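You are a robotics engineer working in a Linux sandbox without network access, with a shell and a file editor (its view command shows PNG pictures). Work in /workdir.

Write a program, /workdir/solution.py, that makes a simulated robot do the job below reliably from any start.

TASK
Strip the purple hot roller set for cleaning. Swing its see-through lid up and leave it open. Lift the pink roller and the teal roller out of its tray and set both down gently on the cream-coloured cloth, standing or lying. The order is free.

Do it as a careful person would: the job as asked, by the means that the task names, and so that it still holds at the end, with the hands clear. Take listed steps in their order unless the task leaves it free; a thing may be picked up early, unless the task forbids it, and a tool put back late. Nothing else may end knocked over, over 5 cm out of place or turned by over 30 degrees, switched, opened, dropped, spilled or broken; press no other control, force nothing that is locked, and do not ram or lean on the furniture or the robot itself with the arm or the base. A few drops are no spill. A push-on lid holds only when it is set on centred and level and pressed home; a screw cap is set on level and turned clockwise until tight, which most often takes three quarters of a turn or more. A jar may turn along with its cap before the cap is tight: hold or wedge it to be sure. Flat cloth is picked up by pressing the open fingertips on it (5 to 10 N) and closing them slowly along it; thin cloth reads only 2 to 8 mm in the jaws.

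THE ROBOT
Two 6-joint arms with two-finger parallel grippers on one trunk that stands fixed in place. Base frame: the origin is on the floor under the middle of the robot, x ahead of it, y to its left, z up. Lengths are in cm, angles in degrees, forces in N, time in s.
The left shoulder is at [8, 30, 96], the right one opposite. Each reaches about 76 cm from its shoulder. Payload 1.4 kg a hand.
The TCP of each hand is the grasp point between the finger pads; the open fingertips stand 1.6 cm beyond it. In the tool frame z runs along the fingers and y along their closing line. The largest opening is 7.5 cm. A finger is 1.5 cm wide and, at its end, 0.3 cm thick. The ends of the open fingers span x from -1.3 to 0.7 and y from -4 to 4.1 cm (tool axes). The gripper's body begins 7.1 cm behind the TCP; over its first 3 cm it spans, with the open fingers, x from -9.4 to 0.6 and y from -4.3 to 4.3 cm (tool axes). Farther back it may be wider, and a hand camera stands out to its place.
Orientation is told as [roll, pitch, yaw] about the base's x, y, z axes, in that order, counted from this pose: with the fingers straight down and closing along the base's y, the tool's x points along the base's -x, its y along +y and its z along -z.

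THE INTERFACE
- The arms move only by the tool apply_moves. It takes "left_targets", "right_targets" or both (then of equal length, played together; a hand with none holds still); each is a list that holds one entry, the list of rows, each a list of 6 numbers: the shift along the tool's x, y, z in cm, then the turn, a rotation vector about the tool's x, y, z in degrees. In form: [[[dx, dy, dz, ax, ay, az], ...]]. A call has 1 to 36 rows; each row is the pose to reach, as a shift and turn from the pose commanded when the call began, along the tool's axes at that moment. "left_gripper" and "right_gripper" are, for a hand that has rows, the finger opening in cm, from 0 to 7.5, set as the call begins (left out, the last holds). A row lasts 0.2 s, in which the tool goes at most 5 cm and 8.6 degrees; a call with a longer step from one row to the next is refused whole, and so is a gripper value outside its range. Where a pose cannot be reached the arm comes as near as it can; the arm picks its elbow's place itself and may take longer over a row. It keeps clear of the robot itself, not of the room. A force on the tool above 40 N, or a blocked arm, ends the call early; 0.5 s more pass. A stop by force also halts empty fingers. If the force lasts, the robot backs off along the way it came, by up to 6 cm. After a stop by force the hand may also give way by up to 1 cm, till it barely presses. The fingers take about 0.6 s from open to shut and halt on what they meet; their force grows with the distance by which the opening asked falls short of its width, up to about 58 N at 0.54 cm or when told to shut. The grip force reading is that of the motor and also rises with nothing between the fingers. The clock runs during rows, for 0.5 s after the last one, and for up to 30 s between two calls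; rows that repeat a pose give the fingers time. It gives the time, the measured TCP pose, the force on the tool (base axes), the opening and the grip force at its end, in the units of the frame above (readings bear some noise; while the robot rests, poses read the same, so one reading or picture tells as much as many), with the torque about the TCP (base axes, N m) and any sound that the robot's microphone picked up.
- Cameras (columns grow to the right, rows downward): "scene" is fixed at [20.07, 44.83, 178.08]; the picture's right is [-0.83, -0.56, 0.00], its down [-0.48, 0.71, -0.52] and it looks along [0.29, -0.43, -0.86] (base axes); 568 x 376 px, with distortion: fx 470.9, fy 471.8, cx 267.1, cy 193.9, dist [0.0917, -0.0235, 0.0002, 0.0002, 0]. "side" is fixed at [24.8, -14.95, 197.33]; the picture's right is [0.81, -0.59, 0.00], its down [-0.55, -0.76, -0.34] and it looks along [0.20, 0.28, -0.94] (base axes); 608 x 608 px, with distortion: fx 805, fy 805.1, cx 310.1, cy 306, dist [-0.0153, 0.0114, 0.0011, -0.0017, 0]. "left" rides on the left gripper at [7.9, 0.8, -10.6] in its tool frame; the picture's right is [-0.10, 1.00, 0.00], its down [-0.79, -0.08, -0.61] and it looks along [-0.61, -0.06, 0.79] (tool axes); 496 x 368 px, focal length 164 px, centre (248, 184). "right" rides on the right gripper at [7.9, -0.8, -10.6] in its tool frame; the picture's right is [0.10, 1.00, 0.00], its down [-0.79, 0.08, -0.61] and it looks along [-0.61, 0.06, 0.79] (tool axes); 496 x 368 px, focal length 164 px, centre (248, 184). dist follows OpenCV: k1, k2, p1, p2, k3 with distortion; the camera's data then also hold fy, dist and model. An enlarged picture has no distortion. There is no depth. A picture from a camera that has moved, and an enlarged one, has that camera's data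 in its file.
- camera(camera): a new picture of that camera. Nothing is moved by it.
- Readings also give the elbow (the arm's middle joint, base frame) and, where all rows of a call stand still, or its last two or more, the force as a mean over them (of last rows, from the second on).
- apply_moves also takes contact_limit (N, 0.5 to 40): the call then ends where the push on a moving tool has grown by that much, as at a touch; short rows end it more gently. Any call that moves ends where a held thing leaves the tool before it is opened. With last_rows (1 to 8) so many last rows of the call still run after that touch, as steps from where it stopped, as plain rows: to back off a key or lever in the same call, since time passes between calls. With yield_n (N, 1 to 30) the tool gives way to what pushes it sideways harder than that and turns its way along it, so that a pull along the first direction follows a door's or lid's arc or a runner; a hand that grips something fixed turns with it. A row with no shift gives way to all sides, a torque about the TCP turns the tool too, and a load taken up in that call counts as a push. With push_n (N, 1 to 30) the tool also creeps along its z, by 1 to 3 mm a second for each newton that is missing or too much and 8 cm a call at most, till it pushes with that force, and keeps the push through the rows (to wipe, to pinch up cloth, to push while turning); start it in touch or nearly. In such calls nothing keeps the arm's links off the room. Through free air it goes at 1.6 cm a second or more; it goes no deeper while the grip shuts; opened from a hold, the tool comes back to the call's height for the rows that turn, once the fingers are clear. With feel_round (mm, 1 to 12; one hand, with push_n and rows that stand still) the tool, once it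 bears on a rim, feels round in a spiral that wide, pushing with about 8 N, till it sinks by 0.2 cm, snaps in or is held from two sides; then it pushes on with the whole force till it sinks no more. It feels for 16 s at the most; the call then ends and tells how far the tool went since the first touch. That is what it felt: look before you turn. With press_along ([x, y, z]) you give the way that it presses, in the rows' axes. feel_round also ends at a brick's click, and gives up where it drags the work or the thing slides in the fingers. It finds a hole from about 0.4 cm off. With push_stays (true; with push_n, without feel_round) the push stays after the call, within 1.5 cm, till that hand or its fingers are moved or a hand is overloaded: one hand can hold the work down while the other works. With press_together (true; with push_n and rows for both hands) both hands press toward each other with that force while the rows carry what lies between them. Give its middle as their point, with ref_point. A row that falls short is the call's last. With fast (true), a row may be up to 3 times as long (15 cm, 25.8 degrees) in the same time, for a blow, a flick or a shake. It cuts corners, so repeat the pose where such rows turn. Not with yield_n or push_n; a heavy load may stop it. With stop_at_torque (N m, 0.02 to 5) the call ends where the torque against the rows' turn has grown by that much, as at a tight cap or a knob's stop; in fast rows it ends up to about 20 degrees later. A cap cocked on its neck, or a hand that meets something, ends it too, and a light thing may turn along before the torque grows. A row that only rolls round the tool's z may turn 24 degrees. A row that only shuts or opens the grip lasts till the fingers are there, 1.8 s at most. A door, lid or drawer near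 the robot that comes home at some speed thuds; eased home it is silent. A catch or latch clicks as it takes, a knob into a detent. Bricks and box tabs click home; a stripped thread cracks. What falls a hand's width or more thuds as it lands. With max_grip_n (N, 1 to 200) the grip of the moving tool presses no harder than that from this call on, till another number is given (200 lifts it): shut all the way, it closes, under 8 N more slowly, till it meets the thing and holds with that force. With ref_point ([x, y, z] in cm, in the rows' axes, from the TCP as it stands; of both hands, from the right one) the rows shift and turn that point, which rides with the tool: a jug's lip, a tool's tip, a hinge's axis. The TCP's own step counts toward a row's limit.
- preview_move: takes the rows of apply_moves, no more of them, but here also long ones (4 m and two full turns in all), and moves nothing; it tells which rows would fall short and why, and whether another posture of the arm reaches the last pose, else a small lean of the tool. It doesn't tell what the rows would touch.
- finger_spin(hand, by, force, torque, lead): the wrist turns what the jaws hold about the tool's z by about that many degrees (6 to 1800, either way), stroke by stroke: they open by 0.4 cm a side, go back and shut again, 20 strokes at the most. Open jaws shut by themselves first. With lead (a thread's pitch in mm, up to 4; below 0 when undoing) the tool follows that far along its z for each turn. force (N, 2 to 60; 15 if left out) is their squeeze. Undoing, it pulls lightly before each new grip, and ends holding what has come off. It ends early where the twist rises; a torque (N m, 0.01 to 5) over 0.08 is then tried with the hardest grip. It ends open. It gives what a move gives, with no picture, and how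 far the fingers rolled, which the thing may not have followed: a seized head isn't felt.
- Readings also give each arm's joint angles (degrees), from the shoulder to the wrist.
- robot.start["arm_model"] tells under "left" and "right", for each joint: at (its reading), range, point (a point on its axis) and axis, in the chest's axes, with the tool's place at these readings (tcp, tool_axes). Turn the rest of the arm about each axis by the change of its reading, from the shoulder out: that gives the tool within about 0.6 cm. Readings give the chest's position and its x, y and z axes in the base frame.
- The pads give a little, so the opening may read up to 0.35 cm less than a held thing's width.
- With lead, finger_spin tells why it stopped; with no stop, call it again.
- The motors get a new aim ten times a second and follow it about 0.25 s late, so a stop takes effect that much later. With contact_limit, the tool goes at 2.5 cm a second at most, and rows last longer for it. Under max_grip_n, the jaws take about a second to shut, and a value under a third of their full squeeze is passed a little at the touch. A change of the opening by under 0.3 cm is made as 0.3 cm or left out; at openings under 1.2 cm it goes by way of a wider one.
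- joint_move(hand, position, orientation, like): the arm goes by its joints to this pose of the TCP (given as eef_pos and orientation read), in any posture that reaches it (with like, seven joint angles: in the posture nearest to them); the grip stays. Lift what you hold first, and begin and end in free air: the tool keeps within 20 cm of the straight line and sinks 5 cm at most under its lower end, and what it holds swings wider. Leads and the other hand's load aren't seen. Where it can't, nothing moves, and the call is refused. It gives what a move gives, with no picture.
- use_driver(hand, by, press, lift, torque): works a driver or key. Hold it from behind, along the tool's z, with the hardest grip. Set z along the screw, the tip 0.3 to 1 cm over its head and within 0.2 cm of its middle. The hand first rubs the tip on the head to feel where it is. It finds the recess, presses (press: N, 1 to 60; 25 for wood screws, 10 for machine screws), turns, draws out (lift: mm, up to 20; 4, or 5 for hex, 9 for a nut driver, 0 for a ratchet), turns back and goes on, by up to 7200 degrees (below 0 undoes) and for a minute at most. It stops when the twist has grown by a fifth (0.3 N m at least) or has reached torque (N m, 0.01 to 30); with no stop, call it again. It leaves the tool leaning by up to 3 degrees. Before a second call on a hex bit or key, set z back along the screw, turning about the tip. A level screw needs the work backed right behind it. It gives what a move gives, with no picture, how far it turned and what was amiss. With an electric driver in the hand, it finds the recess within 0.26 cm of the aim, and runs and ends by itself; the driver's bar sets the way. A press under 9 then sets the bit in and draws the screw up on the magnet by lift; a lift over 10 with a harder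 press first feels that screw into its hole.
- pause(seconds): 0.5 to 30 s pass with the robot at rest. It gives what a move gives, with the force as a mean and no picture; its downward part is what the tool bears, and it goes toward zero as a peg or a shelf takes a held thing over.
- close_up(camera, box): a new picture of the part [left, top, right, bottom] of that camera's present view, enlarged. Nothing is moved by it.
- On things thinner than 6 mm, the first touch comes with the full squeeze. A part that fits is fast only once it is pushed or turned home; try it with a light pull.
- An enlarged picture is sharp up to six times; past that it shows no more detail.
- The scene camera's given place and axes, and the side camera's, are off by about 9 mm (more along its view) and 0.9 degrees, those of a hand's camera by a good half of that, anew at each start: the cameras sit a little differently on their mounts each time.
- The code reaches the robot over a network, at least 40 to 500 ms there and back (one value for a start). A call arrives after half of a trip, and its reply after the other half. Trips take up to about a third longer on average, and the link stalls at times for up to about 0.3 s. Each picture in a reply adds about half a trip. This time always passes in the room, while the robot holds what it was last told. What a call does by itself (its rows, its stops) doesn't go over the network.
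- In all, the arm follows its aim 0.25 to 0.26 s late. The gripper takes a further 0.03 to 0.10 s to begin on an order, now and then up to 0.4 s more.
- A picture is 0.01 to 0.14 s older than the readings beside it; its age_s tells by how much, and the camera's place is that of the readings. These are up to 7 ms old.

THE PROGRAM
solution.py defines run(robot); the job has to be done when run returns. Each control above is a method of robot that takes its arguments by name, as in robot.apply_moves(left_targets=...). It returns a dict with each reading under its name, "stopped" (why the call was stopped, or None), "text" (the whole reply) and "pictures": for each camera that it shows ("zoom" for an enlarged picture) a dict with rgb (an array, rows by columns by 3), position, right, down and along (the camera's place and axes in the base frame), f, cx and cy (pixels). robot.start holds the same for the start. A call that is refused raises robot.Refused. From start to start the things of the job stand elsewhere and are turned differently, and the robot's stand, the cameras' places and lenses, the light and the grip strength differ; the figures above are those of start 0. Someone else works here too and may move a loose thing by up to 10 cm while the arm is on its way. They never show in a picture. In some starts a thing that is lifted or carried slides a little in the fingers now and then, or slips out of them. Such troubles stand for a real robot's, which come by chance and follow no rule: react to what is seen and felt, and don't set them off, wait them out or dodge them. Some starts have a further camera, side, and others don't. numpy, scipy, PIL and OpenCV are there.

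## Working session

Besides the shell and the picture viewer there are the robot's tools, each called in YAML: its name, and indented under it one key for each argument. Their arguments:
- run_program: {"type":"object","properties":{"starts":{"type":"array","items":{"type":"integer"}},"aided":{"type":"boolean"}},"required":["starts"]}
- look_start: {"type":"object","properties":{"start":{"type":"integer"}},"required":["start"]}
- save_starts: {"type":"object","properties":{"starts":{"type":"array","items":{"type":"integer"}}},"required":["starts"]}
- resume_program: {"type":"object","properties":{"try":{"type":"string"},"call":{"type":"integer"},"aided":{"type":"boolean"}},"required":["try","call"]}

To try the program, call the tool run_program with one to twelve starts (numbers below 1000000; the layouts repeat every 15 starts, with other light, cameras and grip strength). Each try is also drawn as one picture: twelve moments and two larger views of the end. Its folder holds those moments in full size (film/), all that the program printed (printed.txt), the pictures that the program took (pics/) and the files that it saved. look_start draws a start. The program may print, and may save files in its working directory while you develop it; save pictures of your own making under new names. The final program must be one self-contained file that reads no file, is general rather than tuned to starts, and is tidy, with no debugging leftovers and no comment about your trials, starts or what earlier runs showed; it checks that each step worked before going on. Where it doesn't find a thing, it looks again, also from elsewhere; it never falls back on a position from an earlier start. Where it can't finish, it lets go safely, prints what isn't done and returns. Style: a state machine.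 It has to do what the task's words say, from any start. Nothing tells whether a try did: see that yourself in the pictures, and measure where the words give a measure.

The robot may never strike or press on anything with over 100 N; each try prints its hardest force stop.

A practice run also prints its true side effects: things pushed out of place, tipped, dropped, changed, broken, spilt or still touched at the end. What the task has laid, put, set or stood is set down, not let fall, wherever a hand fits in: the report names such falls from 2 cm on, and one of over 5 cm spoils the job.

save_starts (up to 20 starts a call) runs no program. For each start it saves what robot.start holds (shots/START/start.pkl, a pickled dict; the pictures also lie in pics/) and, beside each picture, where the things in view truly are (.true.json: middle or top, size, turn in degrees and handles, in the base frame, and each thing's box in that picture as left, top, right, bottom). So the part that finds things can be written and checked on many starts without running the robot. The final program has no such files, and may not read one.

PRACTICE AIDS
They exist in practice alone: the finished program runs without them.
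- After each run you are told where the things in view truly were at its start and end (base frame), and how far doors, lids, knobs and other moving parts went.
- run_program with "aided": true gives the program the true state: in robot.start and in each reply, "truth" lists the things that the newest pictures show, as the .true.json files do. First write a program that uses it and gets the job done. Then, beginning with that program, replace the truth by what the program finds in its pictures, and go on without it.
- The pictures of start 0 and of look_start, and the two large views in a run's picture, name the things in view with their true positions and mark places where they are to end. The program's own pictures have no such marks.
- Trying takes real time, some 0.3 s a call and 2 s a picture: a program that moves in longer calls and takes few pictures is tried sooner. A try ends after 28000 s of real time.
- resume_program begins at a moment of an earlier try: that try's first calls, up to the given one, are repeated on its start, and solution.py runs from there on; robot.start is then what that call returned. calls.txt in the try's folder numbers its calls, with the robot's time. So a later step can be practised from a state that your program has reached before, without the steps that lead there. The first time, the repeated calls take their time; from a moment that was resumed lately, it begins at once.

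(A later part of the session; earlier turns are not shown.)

run_program:
  starts: [100,101,102,103,104,105,106,107,108,109,110,111]

```text
start 100: the program ran to its end; ended at 209 s after 98 calls; force stops 0; side effects: none; picture: runs/021_start100/film.png
truly, at the start (base frame, cm): hot roller lid middle [62.9, 11.0, 100.7], turned to -0.0 degrees (shut 0.0, open 95.0); hair roller middle [61.0, 16.4, 99.1], turned 62.0 degrees; cotton handkerchief middle [53.7, -17.7, 90.1], its own corners [[67.9, -31.5, 90.1], [67.7, -5.5, 90.2], [41.2, -5.0, 90.1], [41.4, -31.0, 90.5]], 100% lying open; hair roller middle [60.6, 3.6, 99.1], turned 29.0 degrees; blue washcloth middle [56.8, 40.1, 90.3], its own corners [[71.2, 30.2, 90.3], [67.1, 53.7, 90.3], [43.2, 49.8, 90.3], [47.4, 26.2, 90.4]], 100% lying open; hot roller set power switch middle [55.1, 4.5, 92.8], turned to -24.0 degrees (shut -24.0, open 24.0); folding counter side top drawer middle [58.6, -10.8, 74.2], slid to 0.0 (shut 0.0, open 36.0); hot roller set middle [63.0, 11.0, 94.2], turned -90.0 degrees; folding counter cupboard right door middle [41.8, 35.9, 47.5], turned to 0.0 degrees (shut 0.0, open 105.0)
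truly, at the end (base frame, cm): hot roller lid middle [74.1, 11.0, 103.1], turned to 89.0 degrees (shut 0.0, open 95.0); hair roller middle [50.3, -20.6, 93.1], turned 24.0 degrees; cotton handkerchief middle [53.7, -17.8, 90.1], its own corners [[67.9, -31.5, 90.1], [67.7, -5.5, 90.2], [41.2, -5.0, 90.1], [41.4, -31.0, 90.5]], 100% lying open; hair roller middle [54.1, -12.9, 93.1], turned -10.0 degrees; blue washcloth middle [56.8, 40.1, 90.3], its own corners [[71.2, 30.2, 90.3], [67.1, 53.7, 90.3], [43.2, 49.8, 90.3], [47.4, 26.2, 90.4]], 100% lying open; spin dryer power switch middle [65.1, 54.5, 110.6], turned to -24.0 degrees (shut -24.0, open 24.0); catch cup middle [50.0, 77.0, 94.3], turned 90.0 degrees
truly, parts that move: hot roller lid turns from 0 (shut) to 95 (open) degrees: -0 at the start, -0 to 89.4 on the way, 89 at the end; hot roller set power switch turns from -24 (shut) to 24 (open) degrees: -24 at the start, -24 to -24 on the way, -24 at the end; folding counter side top drawer slides from 0 (shut) to 360 (open) mm: 0 at the start, 0 to 0 on the way, 0 at the end; folding counter cupboard right door turns from 0 (shut) to 105 (open) degrees: 0 at the start, 0 to 0 on the way, 0 at the end; spin dryer power switch turns from -24 (shut) to 24 (open) degrees: -24 at the start, -24 to -24 on the way, -24 at the end; counter scale tare button slides from 0 (shut) to 2 (open) mm: -0 at the start, -0 to -0 on the way, -0 at the end; steam iron heat dial turns from 0 (shut) to 270 (open) degrees: 0 at the start, 0 to 0 on the way, 0 at the end; folding counter side second drawer slides from 0 (shut) to 360 (open) mm: 0 at the start, 0 to 0 on the way, 0 at the end
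PICK: the teal roller is not where it was
Done: the lid stands open and both rollers rest on the cloth.

start 101: the program ran to its end; ended at 162 s after 80 calls; force stops 0; side effects: none; picture: runs/021_start101/film.png
truly, at the start (base frame, cm): hot roller lid middle [57.9, 11.0, 100.7], turned to -0.0 degrees (shut 0.0, open 95.0); hair roller middle [60.6, 13.4, 99.1], turned -176.0 degrees; cotton handkerchief middle [48.7, -17.7, 90.1], its own corners [[62.9, -31.5, 90.1], [62.7, -5.5, 90.2], [36.2, -5.0, 90.1], [36.4, -31.0, 90.5]], 100% lying open; hair roller middle [57.7, 8.1, 99.1], turned 171.0 degrees; blue washcloth middle [51.8, 40.1, 90.3], its own corners [[66.2, 30.2, 90.3], [62.1, 53.7, 90.3], [38.2, 49.8, 90.3], [42.4, 26.2, 90.4]], 100% lying open; hot roller set power switch middle [50.1, 4.5, 92.8], turned to -24.0 degrees (shut -24.0, open 24.0); hot roller set middle [58.0, 11.0, 94.2], turned -90.0 degrees; spin dryer power switch middle [60.1, 54.5, 110.6], turned to -24.0 degrees (shut -24.0, open 24.0); counter scale tare button middle [72.4, 26.5, 91.9], slid to -0.0 (shut 0.0, open 0.2)
truly, at the end (base frame, cm): hot roller lid middle [69.1, 11.0, 103.1], turned to 88.6 degrees (shut 0.0, open 95.0); hair roller middle [45.2, -14.4, 93.1], turned 151.0 degrees; cotton handkerchief middle [48.7, -17.7, 90.1], its own corners [[62.8, -31.5, 90.1], [62.7, -5.5, 90.2], [36.2, -5.0, 90.1], [36.4, -31.0, 90.5]], 100% lying open; hair roller middle [45.4, -22.1, 93.1], turned 149.0 degrees; blue washcloth middle [51.8, 40.1, 90.3], its own corners [[66.2, 30.2, 90.3], [62.1, 53.7, 90.3], [38.2, 49.8, 90.3], [42.4, 26.2, 90.4]], 100% lying open; spin dryer power switch middle [60.1, 54.5, 110.6], turned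 to -24.0 degrees (shut -24.0, open 24.0); catch cup middle [45.0, 77.0, 94.3], turned 90.0 degrees
truly, parts that move: hot roller lid turns from 0 (shut) to 95 (open) degrees: -0 at the start, -0 to 90.3 on the way, 88.6 at the end; hot roller set power switch turns from -24 (shut) to 24 (open) degrees: -24 at the start, -24 to -24 on the way, -24 at the end; spin dryer power switch turns from -24 (shut) to 24 (open) degrees: -24 at the start, -24 to -24 on the way, -24 at the end; counter scale tare button slides from 0 (shut) to 2 (open) mm: -0 at the start, -0 to -0 on the way, -0 at the end; folding counter side top drawer slides from 0 (shut) to 360 (open) mm: 0 at the start, 0 to 0 on the way, 0 at the end; steam iron heat dial turns from 0 (shut) to 270 (open) degrees: 0 at the start, 0 to 0 on the way, 0 at the end; folding counter side second drawer slides from 0 (shut) to 360 (open) mm: 0 at the start, 0 to 0 on the way, 0 at the end
Done: the lid stands open and both rollers rest on the cloth.

start 102: the program ran to its end; ended at 172 s after 97 calls; force stops 0; side effects: none; picture: runs/021_start102/film.png
truly, at the start (base frame, cm): hot roller lid middle [62.9, 6.0, 100.7], turned to -0.0 degrees (shut 0.0, open 95.0); hair roller middle [65.3, 6.6, 99.1], turned 173.0 degrees; cotton handkerchief middle [53.7, -22.7, 90.1], its own corners [[67.9, -36.5, 90.1], [67.7, -10.5, 90.2], [41.2, -10.0, 90.1], [41.4, -36.0, 90.5]], 100% lying open; hair roller middle [59.2, 2.0, 99.1], turned 111.0 degrees; blue washcloth middle [56.8, 35.1, 90.3], its own corners [[71.2, 25.2, 90.3], [67.1, 48.7, 90.3], [43.2, 44.8, 90.3], [47.4, 21.2, 90.4]], 100% lying open; folding counter side top drawer middle [58.6, -15.8, 74.2], slid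 to 0.0 (shut 0.0, open 36.0); hot roller set power switch middle [55.1, -0.5, 92.8], turned to -24.0 degrees (shut -24.0, open 24.0); hot roller set middle [63.0, 6.0, 94.2], turned -90.0 degrees; folding counter cupboard right door middle [41.8, 30.9, 47.5], turned to 0.0 degrees (shut 0.0, open 105.0)
truly, at the end (base frame, cm): hot roller lid middle [74.2, 6.0, 103.0], turned to 90.0 degrees (shut 0.0, open 95.0); hair roller middle [50.9, -19.3, 93.1], turned 131.0 degrees; cotton handkerchief middle [53.7, -22.7, 90.1], its own corners [[67.9, -36.5, 90.1], [67.7, -10.5, 90.2], [41.2, -10.0, 90.1], [41.4, -36.0, 90.5]], 100% lying open; hair roller middle [53.6, -25.7, 93.1], turned 77.0 degrees; blue washcloth middle [56.8, 35.1, 90.3], its own corners [[71.2, 25.2, 90.3], [67.1, 48.7, 90.3], [43.2, 44.8, 90.3], [47.4, 21.2, 90.4]], 100% lying open; catch cup middle [50.0, 72.0, 94.3], turned 90.0 degrees; spin dryer power switch middle [65.1, 49.5, 110.6], turned to -24.0 degrees (shut -24.0, open 24.0)
truly, parts that move: hot roller lid turns from 0 (shut) to 95 (open) degrees: -0 at the start, -0 to 90.2 on the way, 90 at the end; folding counter side top drawer slides from 0 (shut) to 360 (open) mm: 0 at the start, 0 to 0 on the way, 0 at the end; hot roller set power switch turns from -24 (shut) to 24 (open) degrees: -24 at the start, -24 to -24 on the way, -24 at the end; folding counter cupboard right door turns from 0 (shut) to 105 (open) degrees: 0 at the start, 0 to 0 on the way, 0 at the end; spin dryer power switch turns from -24 (shut) to 24 (open) degrees: -24 at the start, -24 to -24 on the way, -24 at the end; counter scale tare button slides from 0 (shut) to 2 (open) mm: -0 at the start, -0 to -0 on the way, -0 at the end; steam iron heat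 dial turns from 0 (shut) to 270 (open) degrees: 0 at the start, 0 to 0 on the way, 0 at the end; folding counter side second drawer slides from 0 (shut) to 360 (open) mm: 0 at the start, 0 to 0 on the way, 0 at the end
Done: the lid stands open and both rollers rest on the cloth.

start 103: the program ran to its end; ended at 145 s after 80 calls; force stops 0; side effects: none; picture: runs/021_start103/film.png
truly, at the start (base frame, cm): hot roller lid middle [57.9, 11.0, 100.7], turned to -0.0 degrees (shut 0.0, open 95.0); hair roller middle [57.0, 14.7, 99.1], turned -140.0 degrees; cotton handkerchief middle [48.7, -17.7, 90.1], its own corners [[62.9, -31.5, 90.1], [62.7, -5.5, 90.2], [36.2, -5.0, 90.1], [36.4, -31.0, 90.5]], 100% lying open; hair roller middle [60.1, 7.8, 99.1], turned -97.0 degrees; blue washcloth middle [51.8, 40.1, 90.3], its own corners [[66.2, 30.2, 90.3], [62.1, 53.7, 90.3], [38.2, 49.8, 90.3], [42.4, 26.2, 90.4]], 100% lying open; hot roller set power switch middle [50.1, 4.5, 92.8], turned to -24.0 degrees (shut -24.0, open 24.0); hot roller set middle [58.0, 11.0, 94.2], turned -90.0 degrees; spin dryer power switch middle [60.1, 54.5, 110.6], turned to -24.0 degrees (shut -24.0, open 24.0); counter scale tare button middle [72.4, 26.5, 91.9], slid to -0.0 (shut 0.0, open 0.2)
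truly, at the end (base frame, cm): hot roller lid middle [69.4, 11.0, 102.9], turned to 91.1 degrees (shut 0.0, open 95.0); hair roller middle [44.6, -21.0, 93.1], turned -159.0 degrees; cotton handkerchief middle [48.7, -17.7, 90.1], its own corners [[62.9, -31.5, 90.1], [62.7, -5.5, 90.2], [36.2, -5.0, 90.1], [36.4, -31.0, 90.5]], 100% lying open; hair roller middle [48.7, -13.2, 93.1], turned -113.0 degrees; blue washcloth middle [51.8, 40.1, 90.3], its own corners [[66.2, 30.2, 90.3], [62.1, 53.7, 90.3], [38.2, 49.8, 90.3], [42.4, 26.2, 90.4]], 100% lying open; spin dryer power switch middle [60.1, 54.5, 110.6], turned to -24.0 degrees (shut -24.0, open 24.0)
truly, parts that move: hot roller lid turns from 0 (shut) to 95 (open) degrees: -0 at the start, -0 to 91.1 on the way, 91.1 at the end; hot roller set power switch turns from -24 (shut) to 24 (open) degrees: -24 at the start, -24 to -24 on the way, -24 at the end; spin dryer power switch turns from -24 (shut) to 24 (open) degrees: -24 at the start, -24 to -24 on the way, -24 at the end; counter scale tare button slides from 0 (shut) to 2 (open) mm: -0 at the start, -0 to -0 on the way, -0 at the end; folding counter side top drawer slides from 0 (shut) to 360 (open) mm: 0 at the start, 0 to 0 on the way, 0 at the end; steam iron heat dial turns from 0 (shut) to 270 (open) degrees: 0 at the start, 0 to 0 on the way, 0 at the end; folding counter side second drawer slides from 0 (shut) to 360 (open) mm: 0 at the start, 0 to 0 on the way, 0 at the end
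Done: the lid stands open and both rollers rest on the cloth.

start 104: the program ran to its end; ended at 145 s after 89 calls; force stops 0; side effects: none; picture: runs/021_start104/film.png
truly, at the start (base frame, cm): hot roller lid middle [57.9, 11.0, 100.7], turned to -0.0 degrees (shut 0.0, open 95.0); hair roller middle [56.8, 4.4, 99.1], turned -8.0 degrees; cotton handkerchief middle [48.7, -17.7, 90.1], its own corners [[62.9, -31.5, 90.1], [62.7, -5.5, 90.2], [36.2, -5.0, 90.1], [36.4, -31.0, 90.5]], 100% lying open; hair roller middle [58.6, 9.9, 99.1], turned -57.0 degrees; blue washcloth middle [51.8, 40.1, 90.3], its own corners [[66.2, 30.2, 90.3], [62.1, 53.7, 90.3], [38.2, 49.8, 90.3], [42.4, 26.2, 90.4]], 100% lying open; hot roller set power switch middle [50.1, 4.5, 92.8], turned to -24.0 degrees (shut -24.0, open 24.0); hot roller set middle [58.0, 11.0, 94.2], turned -90.0 degrees; spin dryer power switch middle [60.1, 54.5, 110.6], turned to -24.0 degrees (shut -24.0, open 24.0); counter scale tare button middle [72.4, 26.5, 91.9], slid to -0.0 (shut 0.0, open 0.2)
truly, at the end (base frame, cm): hot roller lid middle [69.2, 11.0, 103.1], turned to 89.8 degrees (shut 0.0, open 95.0); hair roller middle [49.3, -13.6, 93.1], turned -17.0 degrees; cotton handkerchief middle [48.7, -17.7, 90.1], its own corners [[62.9, -31.5, 90.1], [62.7, -5.5, 90.2], [36.2, -5.0, 90.1], [36.4, -31.0, 90.5]], 100% lying open; hair roller middle [45.6, -22.3, 93.1], turned -12.0 degrees; blue washcloth middle [51.8, 40.1, 90.3], its own corners [[66.2, 30.2, 90.3], [62.1, 53.7, 90.3], [38.2, 49.8, 90.3], [42.4, 26.2, 90.4]], 100% lying open; spin dryer power switch middle [60.1, 54.5, 110.6], turned to -24.0 degrees (shut -24.0, open 24.0); catch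 cup middle [45.0, 77.0, 94.3], turned 90.0 degrees
truly, parts that move: hot roller lid turns from 0 (shut) to 95 (open) degrees: -0 at the start, -0 to 91.9 on the way, 89.8 at the end; hot roller set power switch turns from -24 (shut) to 24 (open) degrees: -24 at the start, -24 to -24 on the way, -24 at the end; spin dryer power switch turns from -24 (shut) to 24 (open) degrees: -24 at the start, -24 to -24 on the way, -24 at the end; counter scale tare button slides from 0 (shut) to 2 (open) mm: -0 at the start, -0 to -0 on the way, -0 at the end; folding counter side top drawer slides from 0 (shut) to 360 (open) mm: 0 at the start, 0 to 0 on the way, 0 at the end; steam iron heat dial turns from 0 (shut) to 270 (open) degrees: 0 at the start, 0 to 0 on the way, 0 at the end; folding counter side second drawer slides from 0 (shut) to 360 (open) mm: 0 at the start, 0 to 0 on the way, 0 at the end
Done: the lid stands open and both rollers rest on the cloth.

start 105: the program ran to its end; ended at 137 s after 78 calls; force stops 0; side effects: none; picture: runs/021_start105/film.png
truly, at the start (base frame, cm): hot roller lid middle [57.9, 11.0, 100.7], turned to -0.0 degrees (shut 0.0, open 95.0); hair roller middle [54.6, 10.5, 99.1], turned -91.0 degrees; cotton handkerchief middle [48.7, -17.7, 90.1], its own corners [[62.9, -31.5, 90.1], [62.7, -5.5, 90.2], [36.2, -5.0, 90.1], [36.4, -31.0, 90.5]], 100% lying open; hair roller middle [59.9, 7.1, 99.1], turned 47.0 degrees; blue washcloth middle [51.8, 40.1, 90.3], its own corners [[66.2, 30.2, 90.3], [62.1, 53.7, 90.3], [38.2, 49.8, 90.3], [42.4, 26.2, 90.4]], 100% lying open; hot roller set power switch middle [50.1, 4.5, 92.8], turned to -24.0 degrees (shut -24.0, open 24.0); hot roller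 set middle [58.0, 11.0, 94.2], turned -90.0 degrees; spin dryer power switch middle [60.1, 54.5, 110.6], turned to -24.0 degrees (shut -24.0, open 24.0); counter scale tare button middle [72.4, 26.5, 91.9], slid to -0.0 (shut 0.0, open 0.2)
truly, at the end (base frame, cm): hot roller lid middle [69.3, 11.0, 103.0], turned to 90.6 degrees (shut 0.0, open 95.0); hair roller middle [46.4, -21.9, 93.1], turned -126.0 degrees; cotton handkerchief middle [48.7, -17.7, 90.1], its own corners [[62.8, -31.5, 90.1], [62.7, -5.5, 90.2], [36.2, -5.0, 90.1], [36.4, -31.0, 90.5]], 100% lying open; hair roller middle [46.3, -14.5, 93.1], turned 22.0 degrees; blue washcloth middle [51.8, 40.1, 90.3], its own corners [[66.2, 30.2, 90.3], [62.1, 53.7, 90.3], [38.2, 49.8, 90.3], [42.4, 26.2, 90.4]], 100% lying open; spin dryer power switch middle [60.1, 54.5, 110.6], turned to -24.0 degrees (shut -24.0, open 24.0); catch cup middle [45.0, 77.0, 94.3], turned 90.0 degrees
truly, parts that move: hot roller lid turns from 0 (shut) to 95 (open) degrees: -0 at the start, -0 to 90.6 on the way, 90.6 at the end; hot roller set power switch turns from -24 (shut) to 24 (open) degrees: -24 at the start, -24 to -24 on the way, -24 at the end; spin dryer power switch turns from -24 (shut) to 24 (open) degrees: -24 at the start, -24 to -24 on the way, -24 at the end; counter scale tare button slides from 0 (shut) to 2 (open) mm: -0 at the start, -0 to -0 on the way, -0 at the end; folding counter side top drawer slides from 0 (shut) to 360 (open) mm: 0 at the start, 0 to 0 on the way, 0 at the end; steam iron heat dial turns from 0 (shut) to 270 (open) degrees: 0 at the start, 0 to 0 on the way, 0 at the end; folding counter side second drawer slides from 0 (shut) to 360 (open) mm: 0 at the start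, 0 to 0 on the way, 0 at the end
Done: the lid stands open and both rollers rest on the cloth.

start 106: the program ran to its end; ended at 139 s after 82 calls; force stops 0; side effects: none; picture: runs/021_start106/film.png
truly, at the start (base frame, cm): hot roller lid middle [57.9, 11.0, 100.7], turned to -0.0 degrees (shut 0.0, open 95.0); hair roller middle [57.7, 12.8, 99.1], turned -73.0 degrees; cotton handkerchief middle [48.7, -17.7, 90.1], its own corners [[62.9, -31.5, 90.1], [62.7, -5.5, 90.2], [36.2, -5.0, 90.1], [36.4, -31.0, 90.5]], 100% lying open; hair roller middle [59.1, 6.8, 99.1], turned -112.0 degrees; blue washcloth middle [51.8, 40.1, 90.3], its own corners [[66.2, 30.2, 90.3], [62.1, 53.7, 90.3], [38.2, 49.8, 90.3], [42.4, 26.2, 90.4]], 100% lying open; hot roller set power switch middle [50.1, 4.5, 92.8], turned to -24.0 degrees (shut -24.0, open 24.0); hot roller set middle [58.0, 11.0, 94.2], turned -90.0 degrees; spin dryer power switch middle [60.1, 54.5, 110.6], turned to -24.0 degrees (shut -24.0, open 24.0)
truly, at the end (base frame, cm): hot roller lid middle [69.1, 11.0, 103.1], turned to 88.7 degrees (shut 0.0, open 95.0); hair roller middle [44.5, -19.3, 93.1], turned -115.0 degrees; cotton handkerchief middle [48.7, -17.7, 90.1], its own corners [[62.9, -31.5, 90.1], [62.7, -5.5, 90.2], [36.2, -5.0, 90.1], [36.4, -31.0, 90.5]], 100% lying open; hair roller middle [50.8, -14.0, 93.2], turned -143.0 degrees; blue washcloth middle [51.8, 40.1, 90.3], its own corners [[66.2, 30.2, 90.3], [62.1, 53.7, 90.3], [38.2, 49.8, 90.3], [42.4, 26.2, 90.4]], 100% lying open; spin dryer power switch middle [60.1, 54.5, 110.6], turned to -24.0 degrees (shut -24.0, open 24.0); catch cup middle [45.0, 77.0, 94.3], turned 90.0 degrees
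truly, parts that move: hot roller lid turns from 0 (shut) to 95 (open) degrees: -0 at the start, -0 to 89 on the way, 88.7 at the end; hot roller set power switch turns from -24 (shut) to 24 (open) degrees: -24 at the start, -24 to -24 on the way, -24 at the end; spin dryer power switch turns from -24 (shut) to 24 (open) degrees: -24 at the start, -24 to -24 on the way, -24 at the end; folding counter side top drawer slides from 0 (shut) to 360 (open) mm: 0 at the start, 0 to 0 on the way, 0 at the end; steam iron heat dial turns from 0 (shut) to 270 (open) degrees: 0 at the start, 0 to 0 on the way, 0 at the end; counter scale tare button slides from 0 (shut) to 2 (open) mm: -0 at the start, -0 to -0 on the way, -0 at the end; folding counter side second drawer slides from 0 (shut) to 360 (open) mm: 0 at the start, 0 to 0 on the way, 0 at the end
Done: the lid stands open and both rollers rest on the cloth.

start 107: the program ran to its end; ended at 144 s after 85 calls; force stops 0; side effects: none; picture: runs/021_start107/film.png
truly, at the start (base frame, cm): hot roller lid middle [57.9, 11.0, 100.7], turned to -0.0 degrees (shut 0.0, open 95.0); hair roller middle [60.4, 18.9, 99.1], turned 75.0 degrees; cotton handkerchief middle [48.7, -17.7, 90.1], its own corners [[62.9, -31.5, 90.1], [62.7, -5.5, 90.2], [36.2, -5.0, 90.1], [36.4, -31.0, 90.5]], 100% lying open; hair roller middle [55.2, 7.2, 99.1], turned 123.0 degrees; blue washcloth middle [51.8, 40.1, 90.3], its own corners [[66.2, 30.2, 90.3], [62.1, 53.7, 90.3], [38.2, 49.8, 90.3], [42.4, 26.2, 90.4]], 100% lying open; hot roller set power switch middle [50.1, 4.5, 92.8], turned to -24.0 degrees (shut -24.0, open 24.0); hot roller set middle [58.0, 11.0, 94.2], turned -90.0 degrees;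 spin dryer power switch middle [60.1, 54.5, 110.6], turned to -24.0 degrees (shut -24.0, open 24.0); counter scale tare button middle [72.4, 26.5, 91.9], slid to -0.0 (shut 0.0, open 0.2)
truly, at the end (base frame, cm): hot roller lid middle [69.4, 11.1, 102.8], turned to 92.9 degrees (shut 0.0, open 95.0); hair roller middle [44.7, -12.8, 93.1], turned 67.0 degrees; cotton handkerchief middle [48.7, -17.7, 90.1], its own corners [[62.8, -31.5, 90.1], [62.7, -5.5, 90.2], [36.2, -5.0, 90.1], [36.4, -31.0, 90.5]], 100% lying open; hair roller middle [45.1, -21.3, 93.1], turned 96.0 degrees; blue washcloth middle [51.8, 40.1, 90.3], its own corners [[66.2, 30.2, 90.3], [62.1, 53.7, 90.3], [38.2, 49.8, 90.3], [42.4, 26.2, 90.4]], 100% lying open; spin dryer power switch middle [60.1, 54.5, 110.6], turned to -24.0 degrees (shut -24.0, open 24.0); catch cup middle [45.0, 77.0, 94.3], turned 90.0 degrees
truly, parts that move: hot roller lid turns from 0 (shut) to 95 (open) degrees: -0 at the start, -0 to 92.9 on the way, 92.9 at the end; hot roller set power switch turns from -24 (shut) to 24 (open) degrees: -24 at the start, -24 to -24 on the way, -24 at the end; spin dryer power switch turns from -24 (shut) to 24 (open) degrees: -24 at the start, -24 to -24 on the way, -24 at the end; counter scale tare button slides from 0 (shut) to 2 (open) mm: -0 at the start, -0 to -0 on the way, -0 at the end; folding counter side top drawer slides from 0 (shut) to 360 (open) mm: 0 at the start, 0 to 0 on the way, 0 at the end; steam iron heat dial turns from 0 (shut) to 270 (open) degrees: 0 at the start, 0 to 0 on the way, 0 at the end; folding counter side second drawer slides from 0 (shut) to 360 (open) mm: 0 at the start, 0 to 0 on the way, 0 at the end
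Done: the lid stands open and both rollers rest on the cloth.

start 108: the program ran to its end; ended at 148 s after 85 calls; force stops 0; side effects: none; picture: runs/021_start108/film.png
truly, at the start (base frame, cm): hot roller lid middle [62.9, 11.0, 100.7], turned to -0.0 degrees (shut 0.0, open 95.0); hair roller middle [64.2, 15.1, 99.1], turned 84.0 degrees; cotton handkerchief middle [53.7, -17.7, 90.1], its own corners [[67.9, -31.5, 90.1], [67.7, -5.5, 90.2], [41.2, -5.0, 90.1], [41.4, -31.0, 90.5]], 100% lying open; hair roller middle [59.1, 17.4, 99.1], turned -152.0 degrees; blue washcloth middle [56.8, 40.1, 90.3], its own corners [[71.2, 30.2, 90.3], [67.1, 53.7, 90.3], [43.2, 49.8, 90.3], [47.4, 26.2, 90.4]], 100% lying open; hot roller set power switch middle [55.1, 4.5, 92.8], turned to -24.0 degrees (shut -24.0, open 24.0); folding counter side top drawer middle [58.6, -10.8, 74.2], slid to 0.0 (shut 0.0, open 36.0); hot roller set middle [63.0, 11.0, 94.2], turned -90.0 degrees; folding counter cupboard right door middle [41.8, 35.9, 47.5], turned to 0.0 degrees (shut 0.0, open 105.0)
truly, at the end (base frame, cm): hot roller lid middle [74.1, 11.0, 103.1], turned to 89.4 degrees (shut 0.0, open 95.0); hair roller middle [55.0, -14.2, 93.1], turned 62.0 degrees; cotton handkerchief middle [53.7, -17.7, 90.1], its own corners [[67.8, -31.5, 90.1], [67.7, -5.5, 90.2], [41.2, -5.0, 90.1], [41.4, -31.0, 90.5]], 100% lying open; hair roller middle [49.0, -19.2, 93.1], turned 170.0 degrees; blue washcloth middle [56.8, 40.1, 90.3], its own corners [[71.2, 30.2, 90.3], [67.1, 53.7, 90.3], [43.2, 49.8, 90.3], [47.4, 26.2, 90.4]], 100% lying open; spin dryer power switch middle [65.1, 54.5, 110.6], turned to -24.0 degrees (shut -24.0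, open 24.0); catch cup middle [50.0, 77.0, 94.3], turned 90.0 degrees
truly, parts that move: hot roller lid turns from 0 (shut) to 95 (open) degrees: -0 at the start, -0 to 89.4 on the way, 89.4 at the end; hot roller set power switch turns from -24 (shut) to 24 (open) degrees: -24 at the start, -24 to -24 on the way, -24 at the end; folding counter side top drawer slides from 0 (shut) to 360 (open) mm: 0 at the start, 0 to 0 on the way, 0 at the end; folding counter cupboard right door turns from 0 (shut) to 105 (open) degrees: 0 at the start, 0 to 0 on the way, 0 at the end; spin dryer power switch turns from -24 (shut) to 24 (open) degrees: -24 at the start, -24 to -24 on the way, -24 at the end; counter scale tare button slides from 0 (shut) to 2 (open) mm: -0 at the start, -0 to -0 on the way, -0 at the end; steam iron heat dial turns from 0 (shut) to 270 (open) degrees: 0 at the start, 0 to 0 on the way, 0 at the end; folding counter side second drawer slides from 0 (shut) to 360 (open) mm: 0 at the start, 0 to 0 on the way, 0 at the end
Done: the lid stands open and both rollers rest on the cloth.

start 109: the program ran to its end; ended at 234 s after 104 calls; force stops 0; side effects: none; picture: runs/021_start109/film.png
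truly, at the start (base frame, cm): hot roller lid middle [62.9, 6.0, 100.7], turned to -0.0 degrees (shut 0.0, open 95.0); hair roller middle [63.6, 13.0, 99.1], turned -1.0 degrees; cotton handkerchief middle [53.7, -22.7, 90.1], its own corners [[67.9, -36.5, 90.1], [67.7, -10.5, 90.2], [41.2, -10.0, 90.1], [41.4, -36.0, 90.5]], 100% lying open; hair roller middle [62.5, -1.2, 99.1], turned 92.0 degrees; blue washcloth middle [56.8, 35.1, 90.3], its own corners [[71.2, 25.2, 90.3], [67.1, 48.7, 90.3], [43.2, 44.8, 90.3], [47.4, 21.2, 90.4]], 100% lying open; folding counter side top drawer middle [58.6, -15.8, 74.2], slid to 0.0 (shut 0.0, open 36.0); hot roller set power switch middle [55.1, -0.5, 92.8], turned to -24.0 degrees (shut -24.0, open 24.0); hot roller set middle [63.0, 6.0, 94.2], turned -90.0 degrees; folding counter cupboard right door middle [41.8, 30.9, 47.5], turned to 0.0 degrees (shut 0.0, open 105.0)
truly, at the end (base frame, cm): hot roller lid middle [73.9, 6.0, 103.2], turned to 87.3 degrees (shut 0.0, open 95.0); hair roller middle [50.2, -20.4, 93.1], turned -41.0 degrees; cotton handkerchief middle [53.7, -22.7, 90.1], its own corners [[67.8, -36.5, 90.1], [67.7, -10.5, 90.2], [41.2, -10.0, 90.1], [41.6, -35.9, 90.5]], 100% lying open; hair roller middle [50.5, -27.5, 93.1], turned 45.0 degrees; blue washcloth middle [56.8, 35.1, 90.3], its own corners [[71.2, 25.2, 90.3], [67.1, 48.7, 90.3], [43.2, 44.8, 90.3], [47.4, 21.2, 90.4]], 100% lying open; catch cup middle [50.0, 72.0, 94.3], turned 90.0 degrees; spin dryer power switch middle [65.1, 49.5, 110.6], turned to -24.0 degrees (shut -24.0, open 24.0)
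truly, parts that move: hot roller lid turns from 0 (shut) to 95 (open) degrees: -0 at the start, -0 to 87.8 on the way, 87.3 at the end; folding counter side top drawer slides from 0 (shut) to 360 (open) mm: 0 at the start, 0 to 0 on the way, 0 at the end; hot roller set power switch turns from -24 (shut) to 24 (open) degrees: -24 at the start, -24 to -24 on the way, -24 at the end; folding counter cupboard right door turns from 0 (shut) to 105 (open) degrees: 0 at the start, 0 to 0 on the way, 0 at the end; spin dryer power switch turns from -24 (shut) to 24 (open) degrees: -24 at the start, -24 to -24 on the way, -24 at the end; counter scale tare button slides from 0 (shut) to 2 (open) mm: -0 at the start, -0 to -0 on the way, -0 at the end; steam iron heat dial turns from 0 (shut) to 270 (open) degrees: 0 at the start, 0 to 0 on the way, 0 at the end
PICK: the pink roller is not where it was
Done: the lid stands open and both rollers rest on the cloth.

start 110: the program ran to its end; ended at 141 s after 80 calls; force stops 0; side effects: none; picture: runs/021_start110/film.png
truly, at the start (base frame, cm): hot roller lid middle [57.9, 11.0, 100.7], turned to -0.0 degrees (shut 0.0, open 95.0); hair roller middle [60.4, 14.5, 99.1], turned 104.0 degrees; cotton handkerchief middle [48.7, -17.7, 90.1], its own corners [[62.9, -31.5, 90.1], [62.7, -5.5, 90.2], [36.2, -5.0, 90.1], [36.4, -31.0, 90.5]], 100% lying open; hair roller middle [61.1, 5.8, 99.1], turned -24.0 degrees; blue washcloth middle [51.8, 40.1, 90.3], its own corners [[66.2, 30.2, 90.3], [62.1, 53.7, 90.3], [38.2, 49.8, 90.3], [42.4, 26.2, 90.4]], 100% lying open; hot roller set power switch middle [50.1, 4.5, 92.8], turned to -24.0 degrees (shut -24.0, open 24.0); hot roller set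 middle [58.0, 11.0, 94.2], turned -90.0 degrees; spin dryer power switch middle [60.1, 54.5, 110.6], turned to -24.0 degrees (shut -24.0, open 24.0)
truly, at the end (base frame, cm): hot roller lid middle [69.8, 11.0, 102.6], turned to 95.0 degrees (shut 0.0, open 95.0); hair roller middle [46.5, -21.5, 93.1], turned 87.0 degrees; cotton handkerchief middle [48.7, -17.7, 90.1], its own corners [[62.8, -31.5, 90.1], [62.7, -5.5, 90.2], [36.2, -5.0, 90.1], [36.4, -31.0, 90.5]], 100% lying open; hair roller middle [51.5, -13.4, 93.1], turned -80.0 degrees; blue washcloth middle [51.8, 40.1, 90.3], its own corners [[66.2, 30.2, 90.3], [62.1, 53.7, 90.3], [38.2, 49.8, 90.3], [42.4, 26.2, 90.4]], 100% lying open; spin dryer power switch middle [60.1, 54.5, 110.6], turned to -24.0 degrees (shut -24.0, open 24.0); catch cup middle [45.0, 77.0, 94.3], turned 90.0 degrees
truly, parts that move: hot roller lid turns from 0 (shut) to 95 (open) degrees: -0 at the start, -0 to 95 on the way, 95 at the end; hot roller set power switch turns from -24 (shut) to 24 (open) degrees: -24 at the start, -24 to -24 on the way, -24 at the end; spin dryer power switch turns from -24 (shut) to 24 (open) degrees: -24 at the start, -24 to -24 on the way, -24 at the end; folding counter side top drawer slides from 0 (shut) to 360 (open) mm: 0 at the start, 0 to 0 on the way, 0 at the end; steam iron heat dial turns from 0 (shut) to 270 (open) degrees: 0 at the start, 0 to 0 on the way, 0 at the end; counter scale tare button slides from 0 (shut) to 2 (open) mm: -0 at the start, -0 to -0 on the way, -0 at the end; folding counter side second drawer slides from 0 (shut) to 360 (open) mm: 0 at the start, 0 to 0 on the way, 0 at the end
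Done: the lid stands open and both rollers rest on the cloth.

start 111: the program ran to its end; ended at 157 s after 85 calls; force stops 0; side effects: none; picture: runs/021_start111/film.png
truly, at the start (base frame, cm): hot roller lid middle [57.9, 11.0, 100.7], turned to -0.0 degrees (shut 0.0, open 95.0); hair roller middle [59.3, 15.2, 99.1], turned 117.0 degrees; cotton handkerchief middle [48.7, -17.7, 90.1], its own corners [[62.9, -31.5, 90.1], [62.7, -5.5, 90.2], [36.2, -5.0, 90.1], [36.4, -31.0, 90.5]], 100% lying open; hair roller middle [61.3, 4.4, 99.1], turned -36.0 degrees; blue washcloth middle [51.8, 40.1, 90.3], its own corners [[66.2, 30.2, 90.3], [62.1, 53.7, 90.3], [38.2, 49.8, 90.3], [42.4, 26.2, 90.4]], 100% lying open; hot roller set power switch middle [50.1, 4.5, 92.8], turned to -24.0 degrees (shut -24.0, open 24.0); hot roller set middle [58.0, 11.0, 94.2], turned -90.0 degrees; spin dryer power switch middle [60.1, 54.5, 110.6], turned to -24.0 degrees (shut -24.0, open 24.0); counter scale tare button middle [72.4, 26.5, 91.9], slid to -0.0 (shut 0.0, open 0.2)
truly, at the end (base frame, cm): hot roller lid middle [68.9, 11.0, 103.2], turned to 87.2 degrees (shut 0.0, open 95.0); hair roller middle [45.6, -19.2, 93.1], turned 82.0 degrees; cotton handkerchief middle [48.7, -17.7, 90.1], its own corners [[62.8, -31.5, 90.1], [62.7, -5.5, 90.2], [36.2, -5.0, 90.1], [36.4, -31.0, 90.5]], 100% lying open; hair roller middle [51.7, -12.6, 93.1], turned -82.0 degrees; blue washcloth middle [51.8, 40.1, 90.3], its own corners [[66.2, 30.2, 90.3], [62.1, 53.7, 90.3], [38.2, 49.8, 90.3], [42.4, 26.2, 90.4]], 100% lying open
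truly, parts that move: hot roller lid turns from 0 (shut) to 95 (open) degrees: -0 at the start, -0 to 87.3 on the way, 87.2 at the end; hot roller set power switch turns from -24 (shut) to 24 (open) degrees: -24 at the start, -24 to -24 on the way, -24 at the end; spin dryer power switch turns from -24 (shut) to 24 (open) degrees: -24 at the start, -24 to -24 on the way, -24 at the end; counter scale tare button slides from 0 (shut) to 2 (open) mm: -0 at the start, -0 to -0 on the way, -0 at the end; folding counter side top drawer slides from 0 (shut) to 360 (open) mm: 0 at the start, 0 to 0 on the way, 0 at the end; steam iron heat dial turns from 0 (shut) to 270 (open) degrees: 0 at the start, 0 to 0 on the way, 0 at the end; folding counter side second drawer slides from 0 (shut) to 360 (open) mm: 0 at the start, 0 to 0 on the way, 0 at the end
Done: the lid stands open and both rollers rest on the cloth.
```

```bash
cd /workdir && md5sum solution.py && wc -l solution.py && ls runs | tail -14 && ls runs/021_start100 runs/021_start100/film && for d in runs/021_*; do echo "$d: $(tr '\n' '|' < $d/printed.txt)"; done
```

```text
c95e16fce449038374614ca6a09ebca2  solution.py
1402 solution.py
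020_start63
020_start64
021_start100
021_start101
021_start102
021_start103
021_start104
021_start105
021_start106
021_start107
021_start108
021_start109
021_start110
021_start111
runs/021_start100:
calls.txt
film
film.png
pics
printed.txt
solution.py

runs/021_start100/film:
00_0s.png
01_13s.png
02_35s.png
03_52s.png
04_71s.png
05_92s.png
06_103s.png
07_124s.png
08_140s.png
09_164s.png
10_188s.png
11_209s.png
runs/021_start100: PICK: the teal roller is not where it was|Done: the lid stands open and both rollers rest on the cloth.|
runs/021_start101: Done: the lid stands open and both rollers rest on the cloth.|
runs/021_start102: Done: the lid stands open and both rollers rest on the cloth.|
runs/021_start103: Done: the lid stands open and both rollers rest on the cloth.|
runs/021_start104: Done: the lid stands open and both rollers rest on the cloth.|
runs/021_start105: Done: the lid stands open and both rollers rest on the cloth.|
runs/021_start106: Done: the lid stands open and both rollers rest on the cloth.|
runs/021_start107: Done: the lid stands open and both rollers rest on the cloth.|
runs/021_start108: Done: the lid stands open and both rollers rest on the cloth.|
runs/021_start109: PICK: the pink roller is not where it was|Done: the lid stands open and both rollers rest on the cloth.|
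runs/021_start110: Done: the lid stands open and both rollers rest on the cloth.|
runs/021_start111: Done: the lid stands open and both rollers rest on the cloth.|
```

View /workdir/runs/021_start100/film.png

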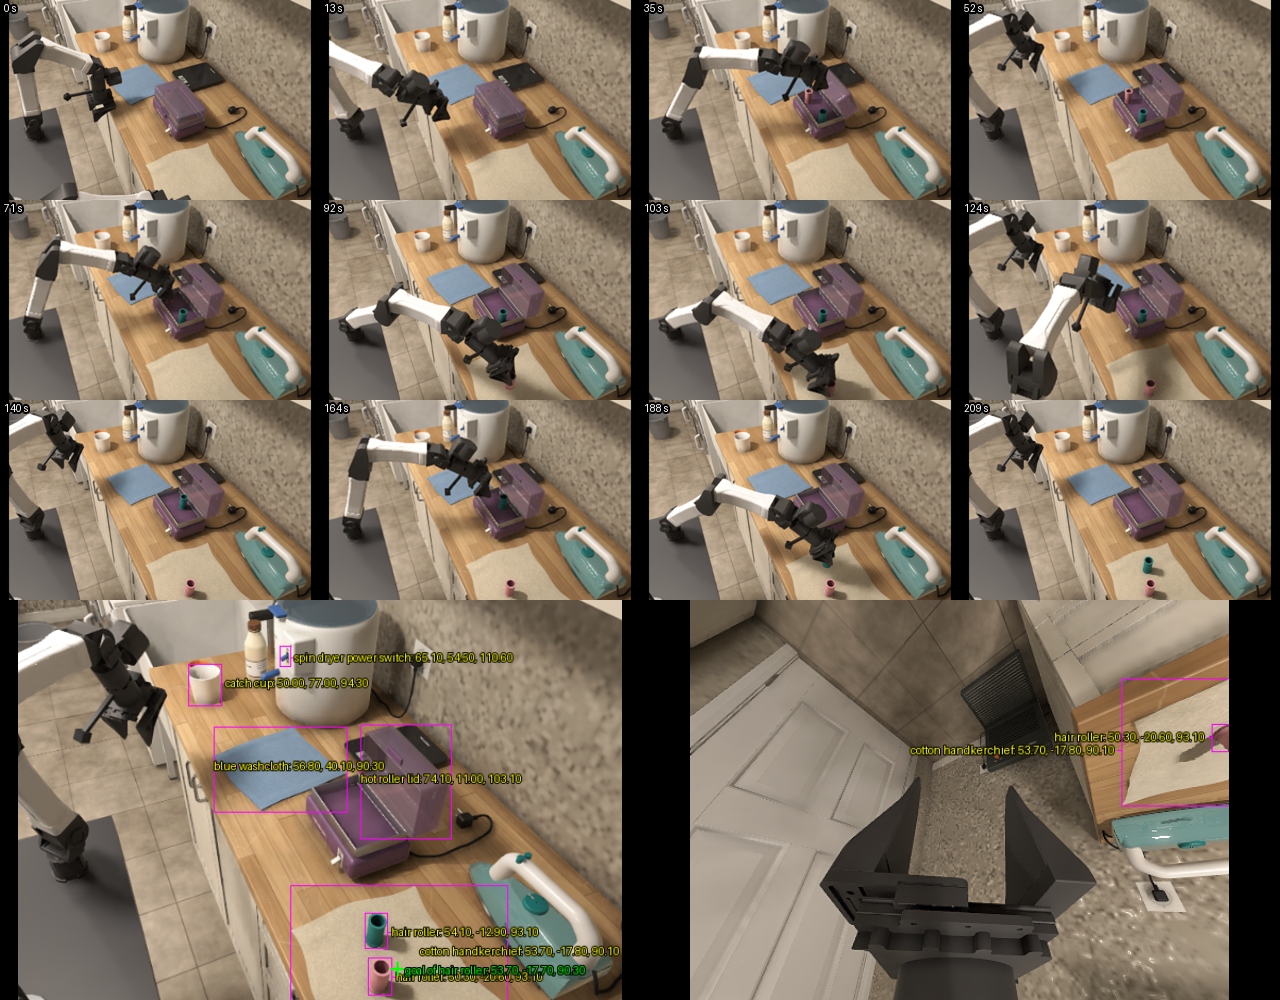

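```bash
cd /workdir && cat > dev/ends.py <<'E'
import sys,glob
from PIL import Image, ImageDraw
ds=sorted(glob.glob(f'/workdir/runs/{sys.argv[1]}_start*'))
W,H=400,265
im=Image.new('RGB',(W*4,H*3))
for i,d in enumerate(ds):
    f=sorted(glob.glob(d+'/film/*.png'))[-1]
    t=Image.open(f).convert('RGB').resize((W,H)); ImageDraw.Draw(t).text((4,4),d.split('_')[-1],fill=(255,255,0))
    im.paste(t,(W*(i%4),H*(i//4)))
im.save(f'/workdir/dev/ends_{sys.argv[1]}.png')
E
python3 dev/ends.py 021; cmp solution.py runs/021_start100/solution.py && echo same; cp solution.py dev/final_021.py
```

```text
same
```

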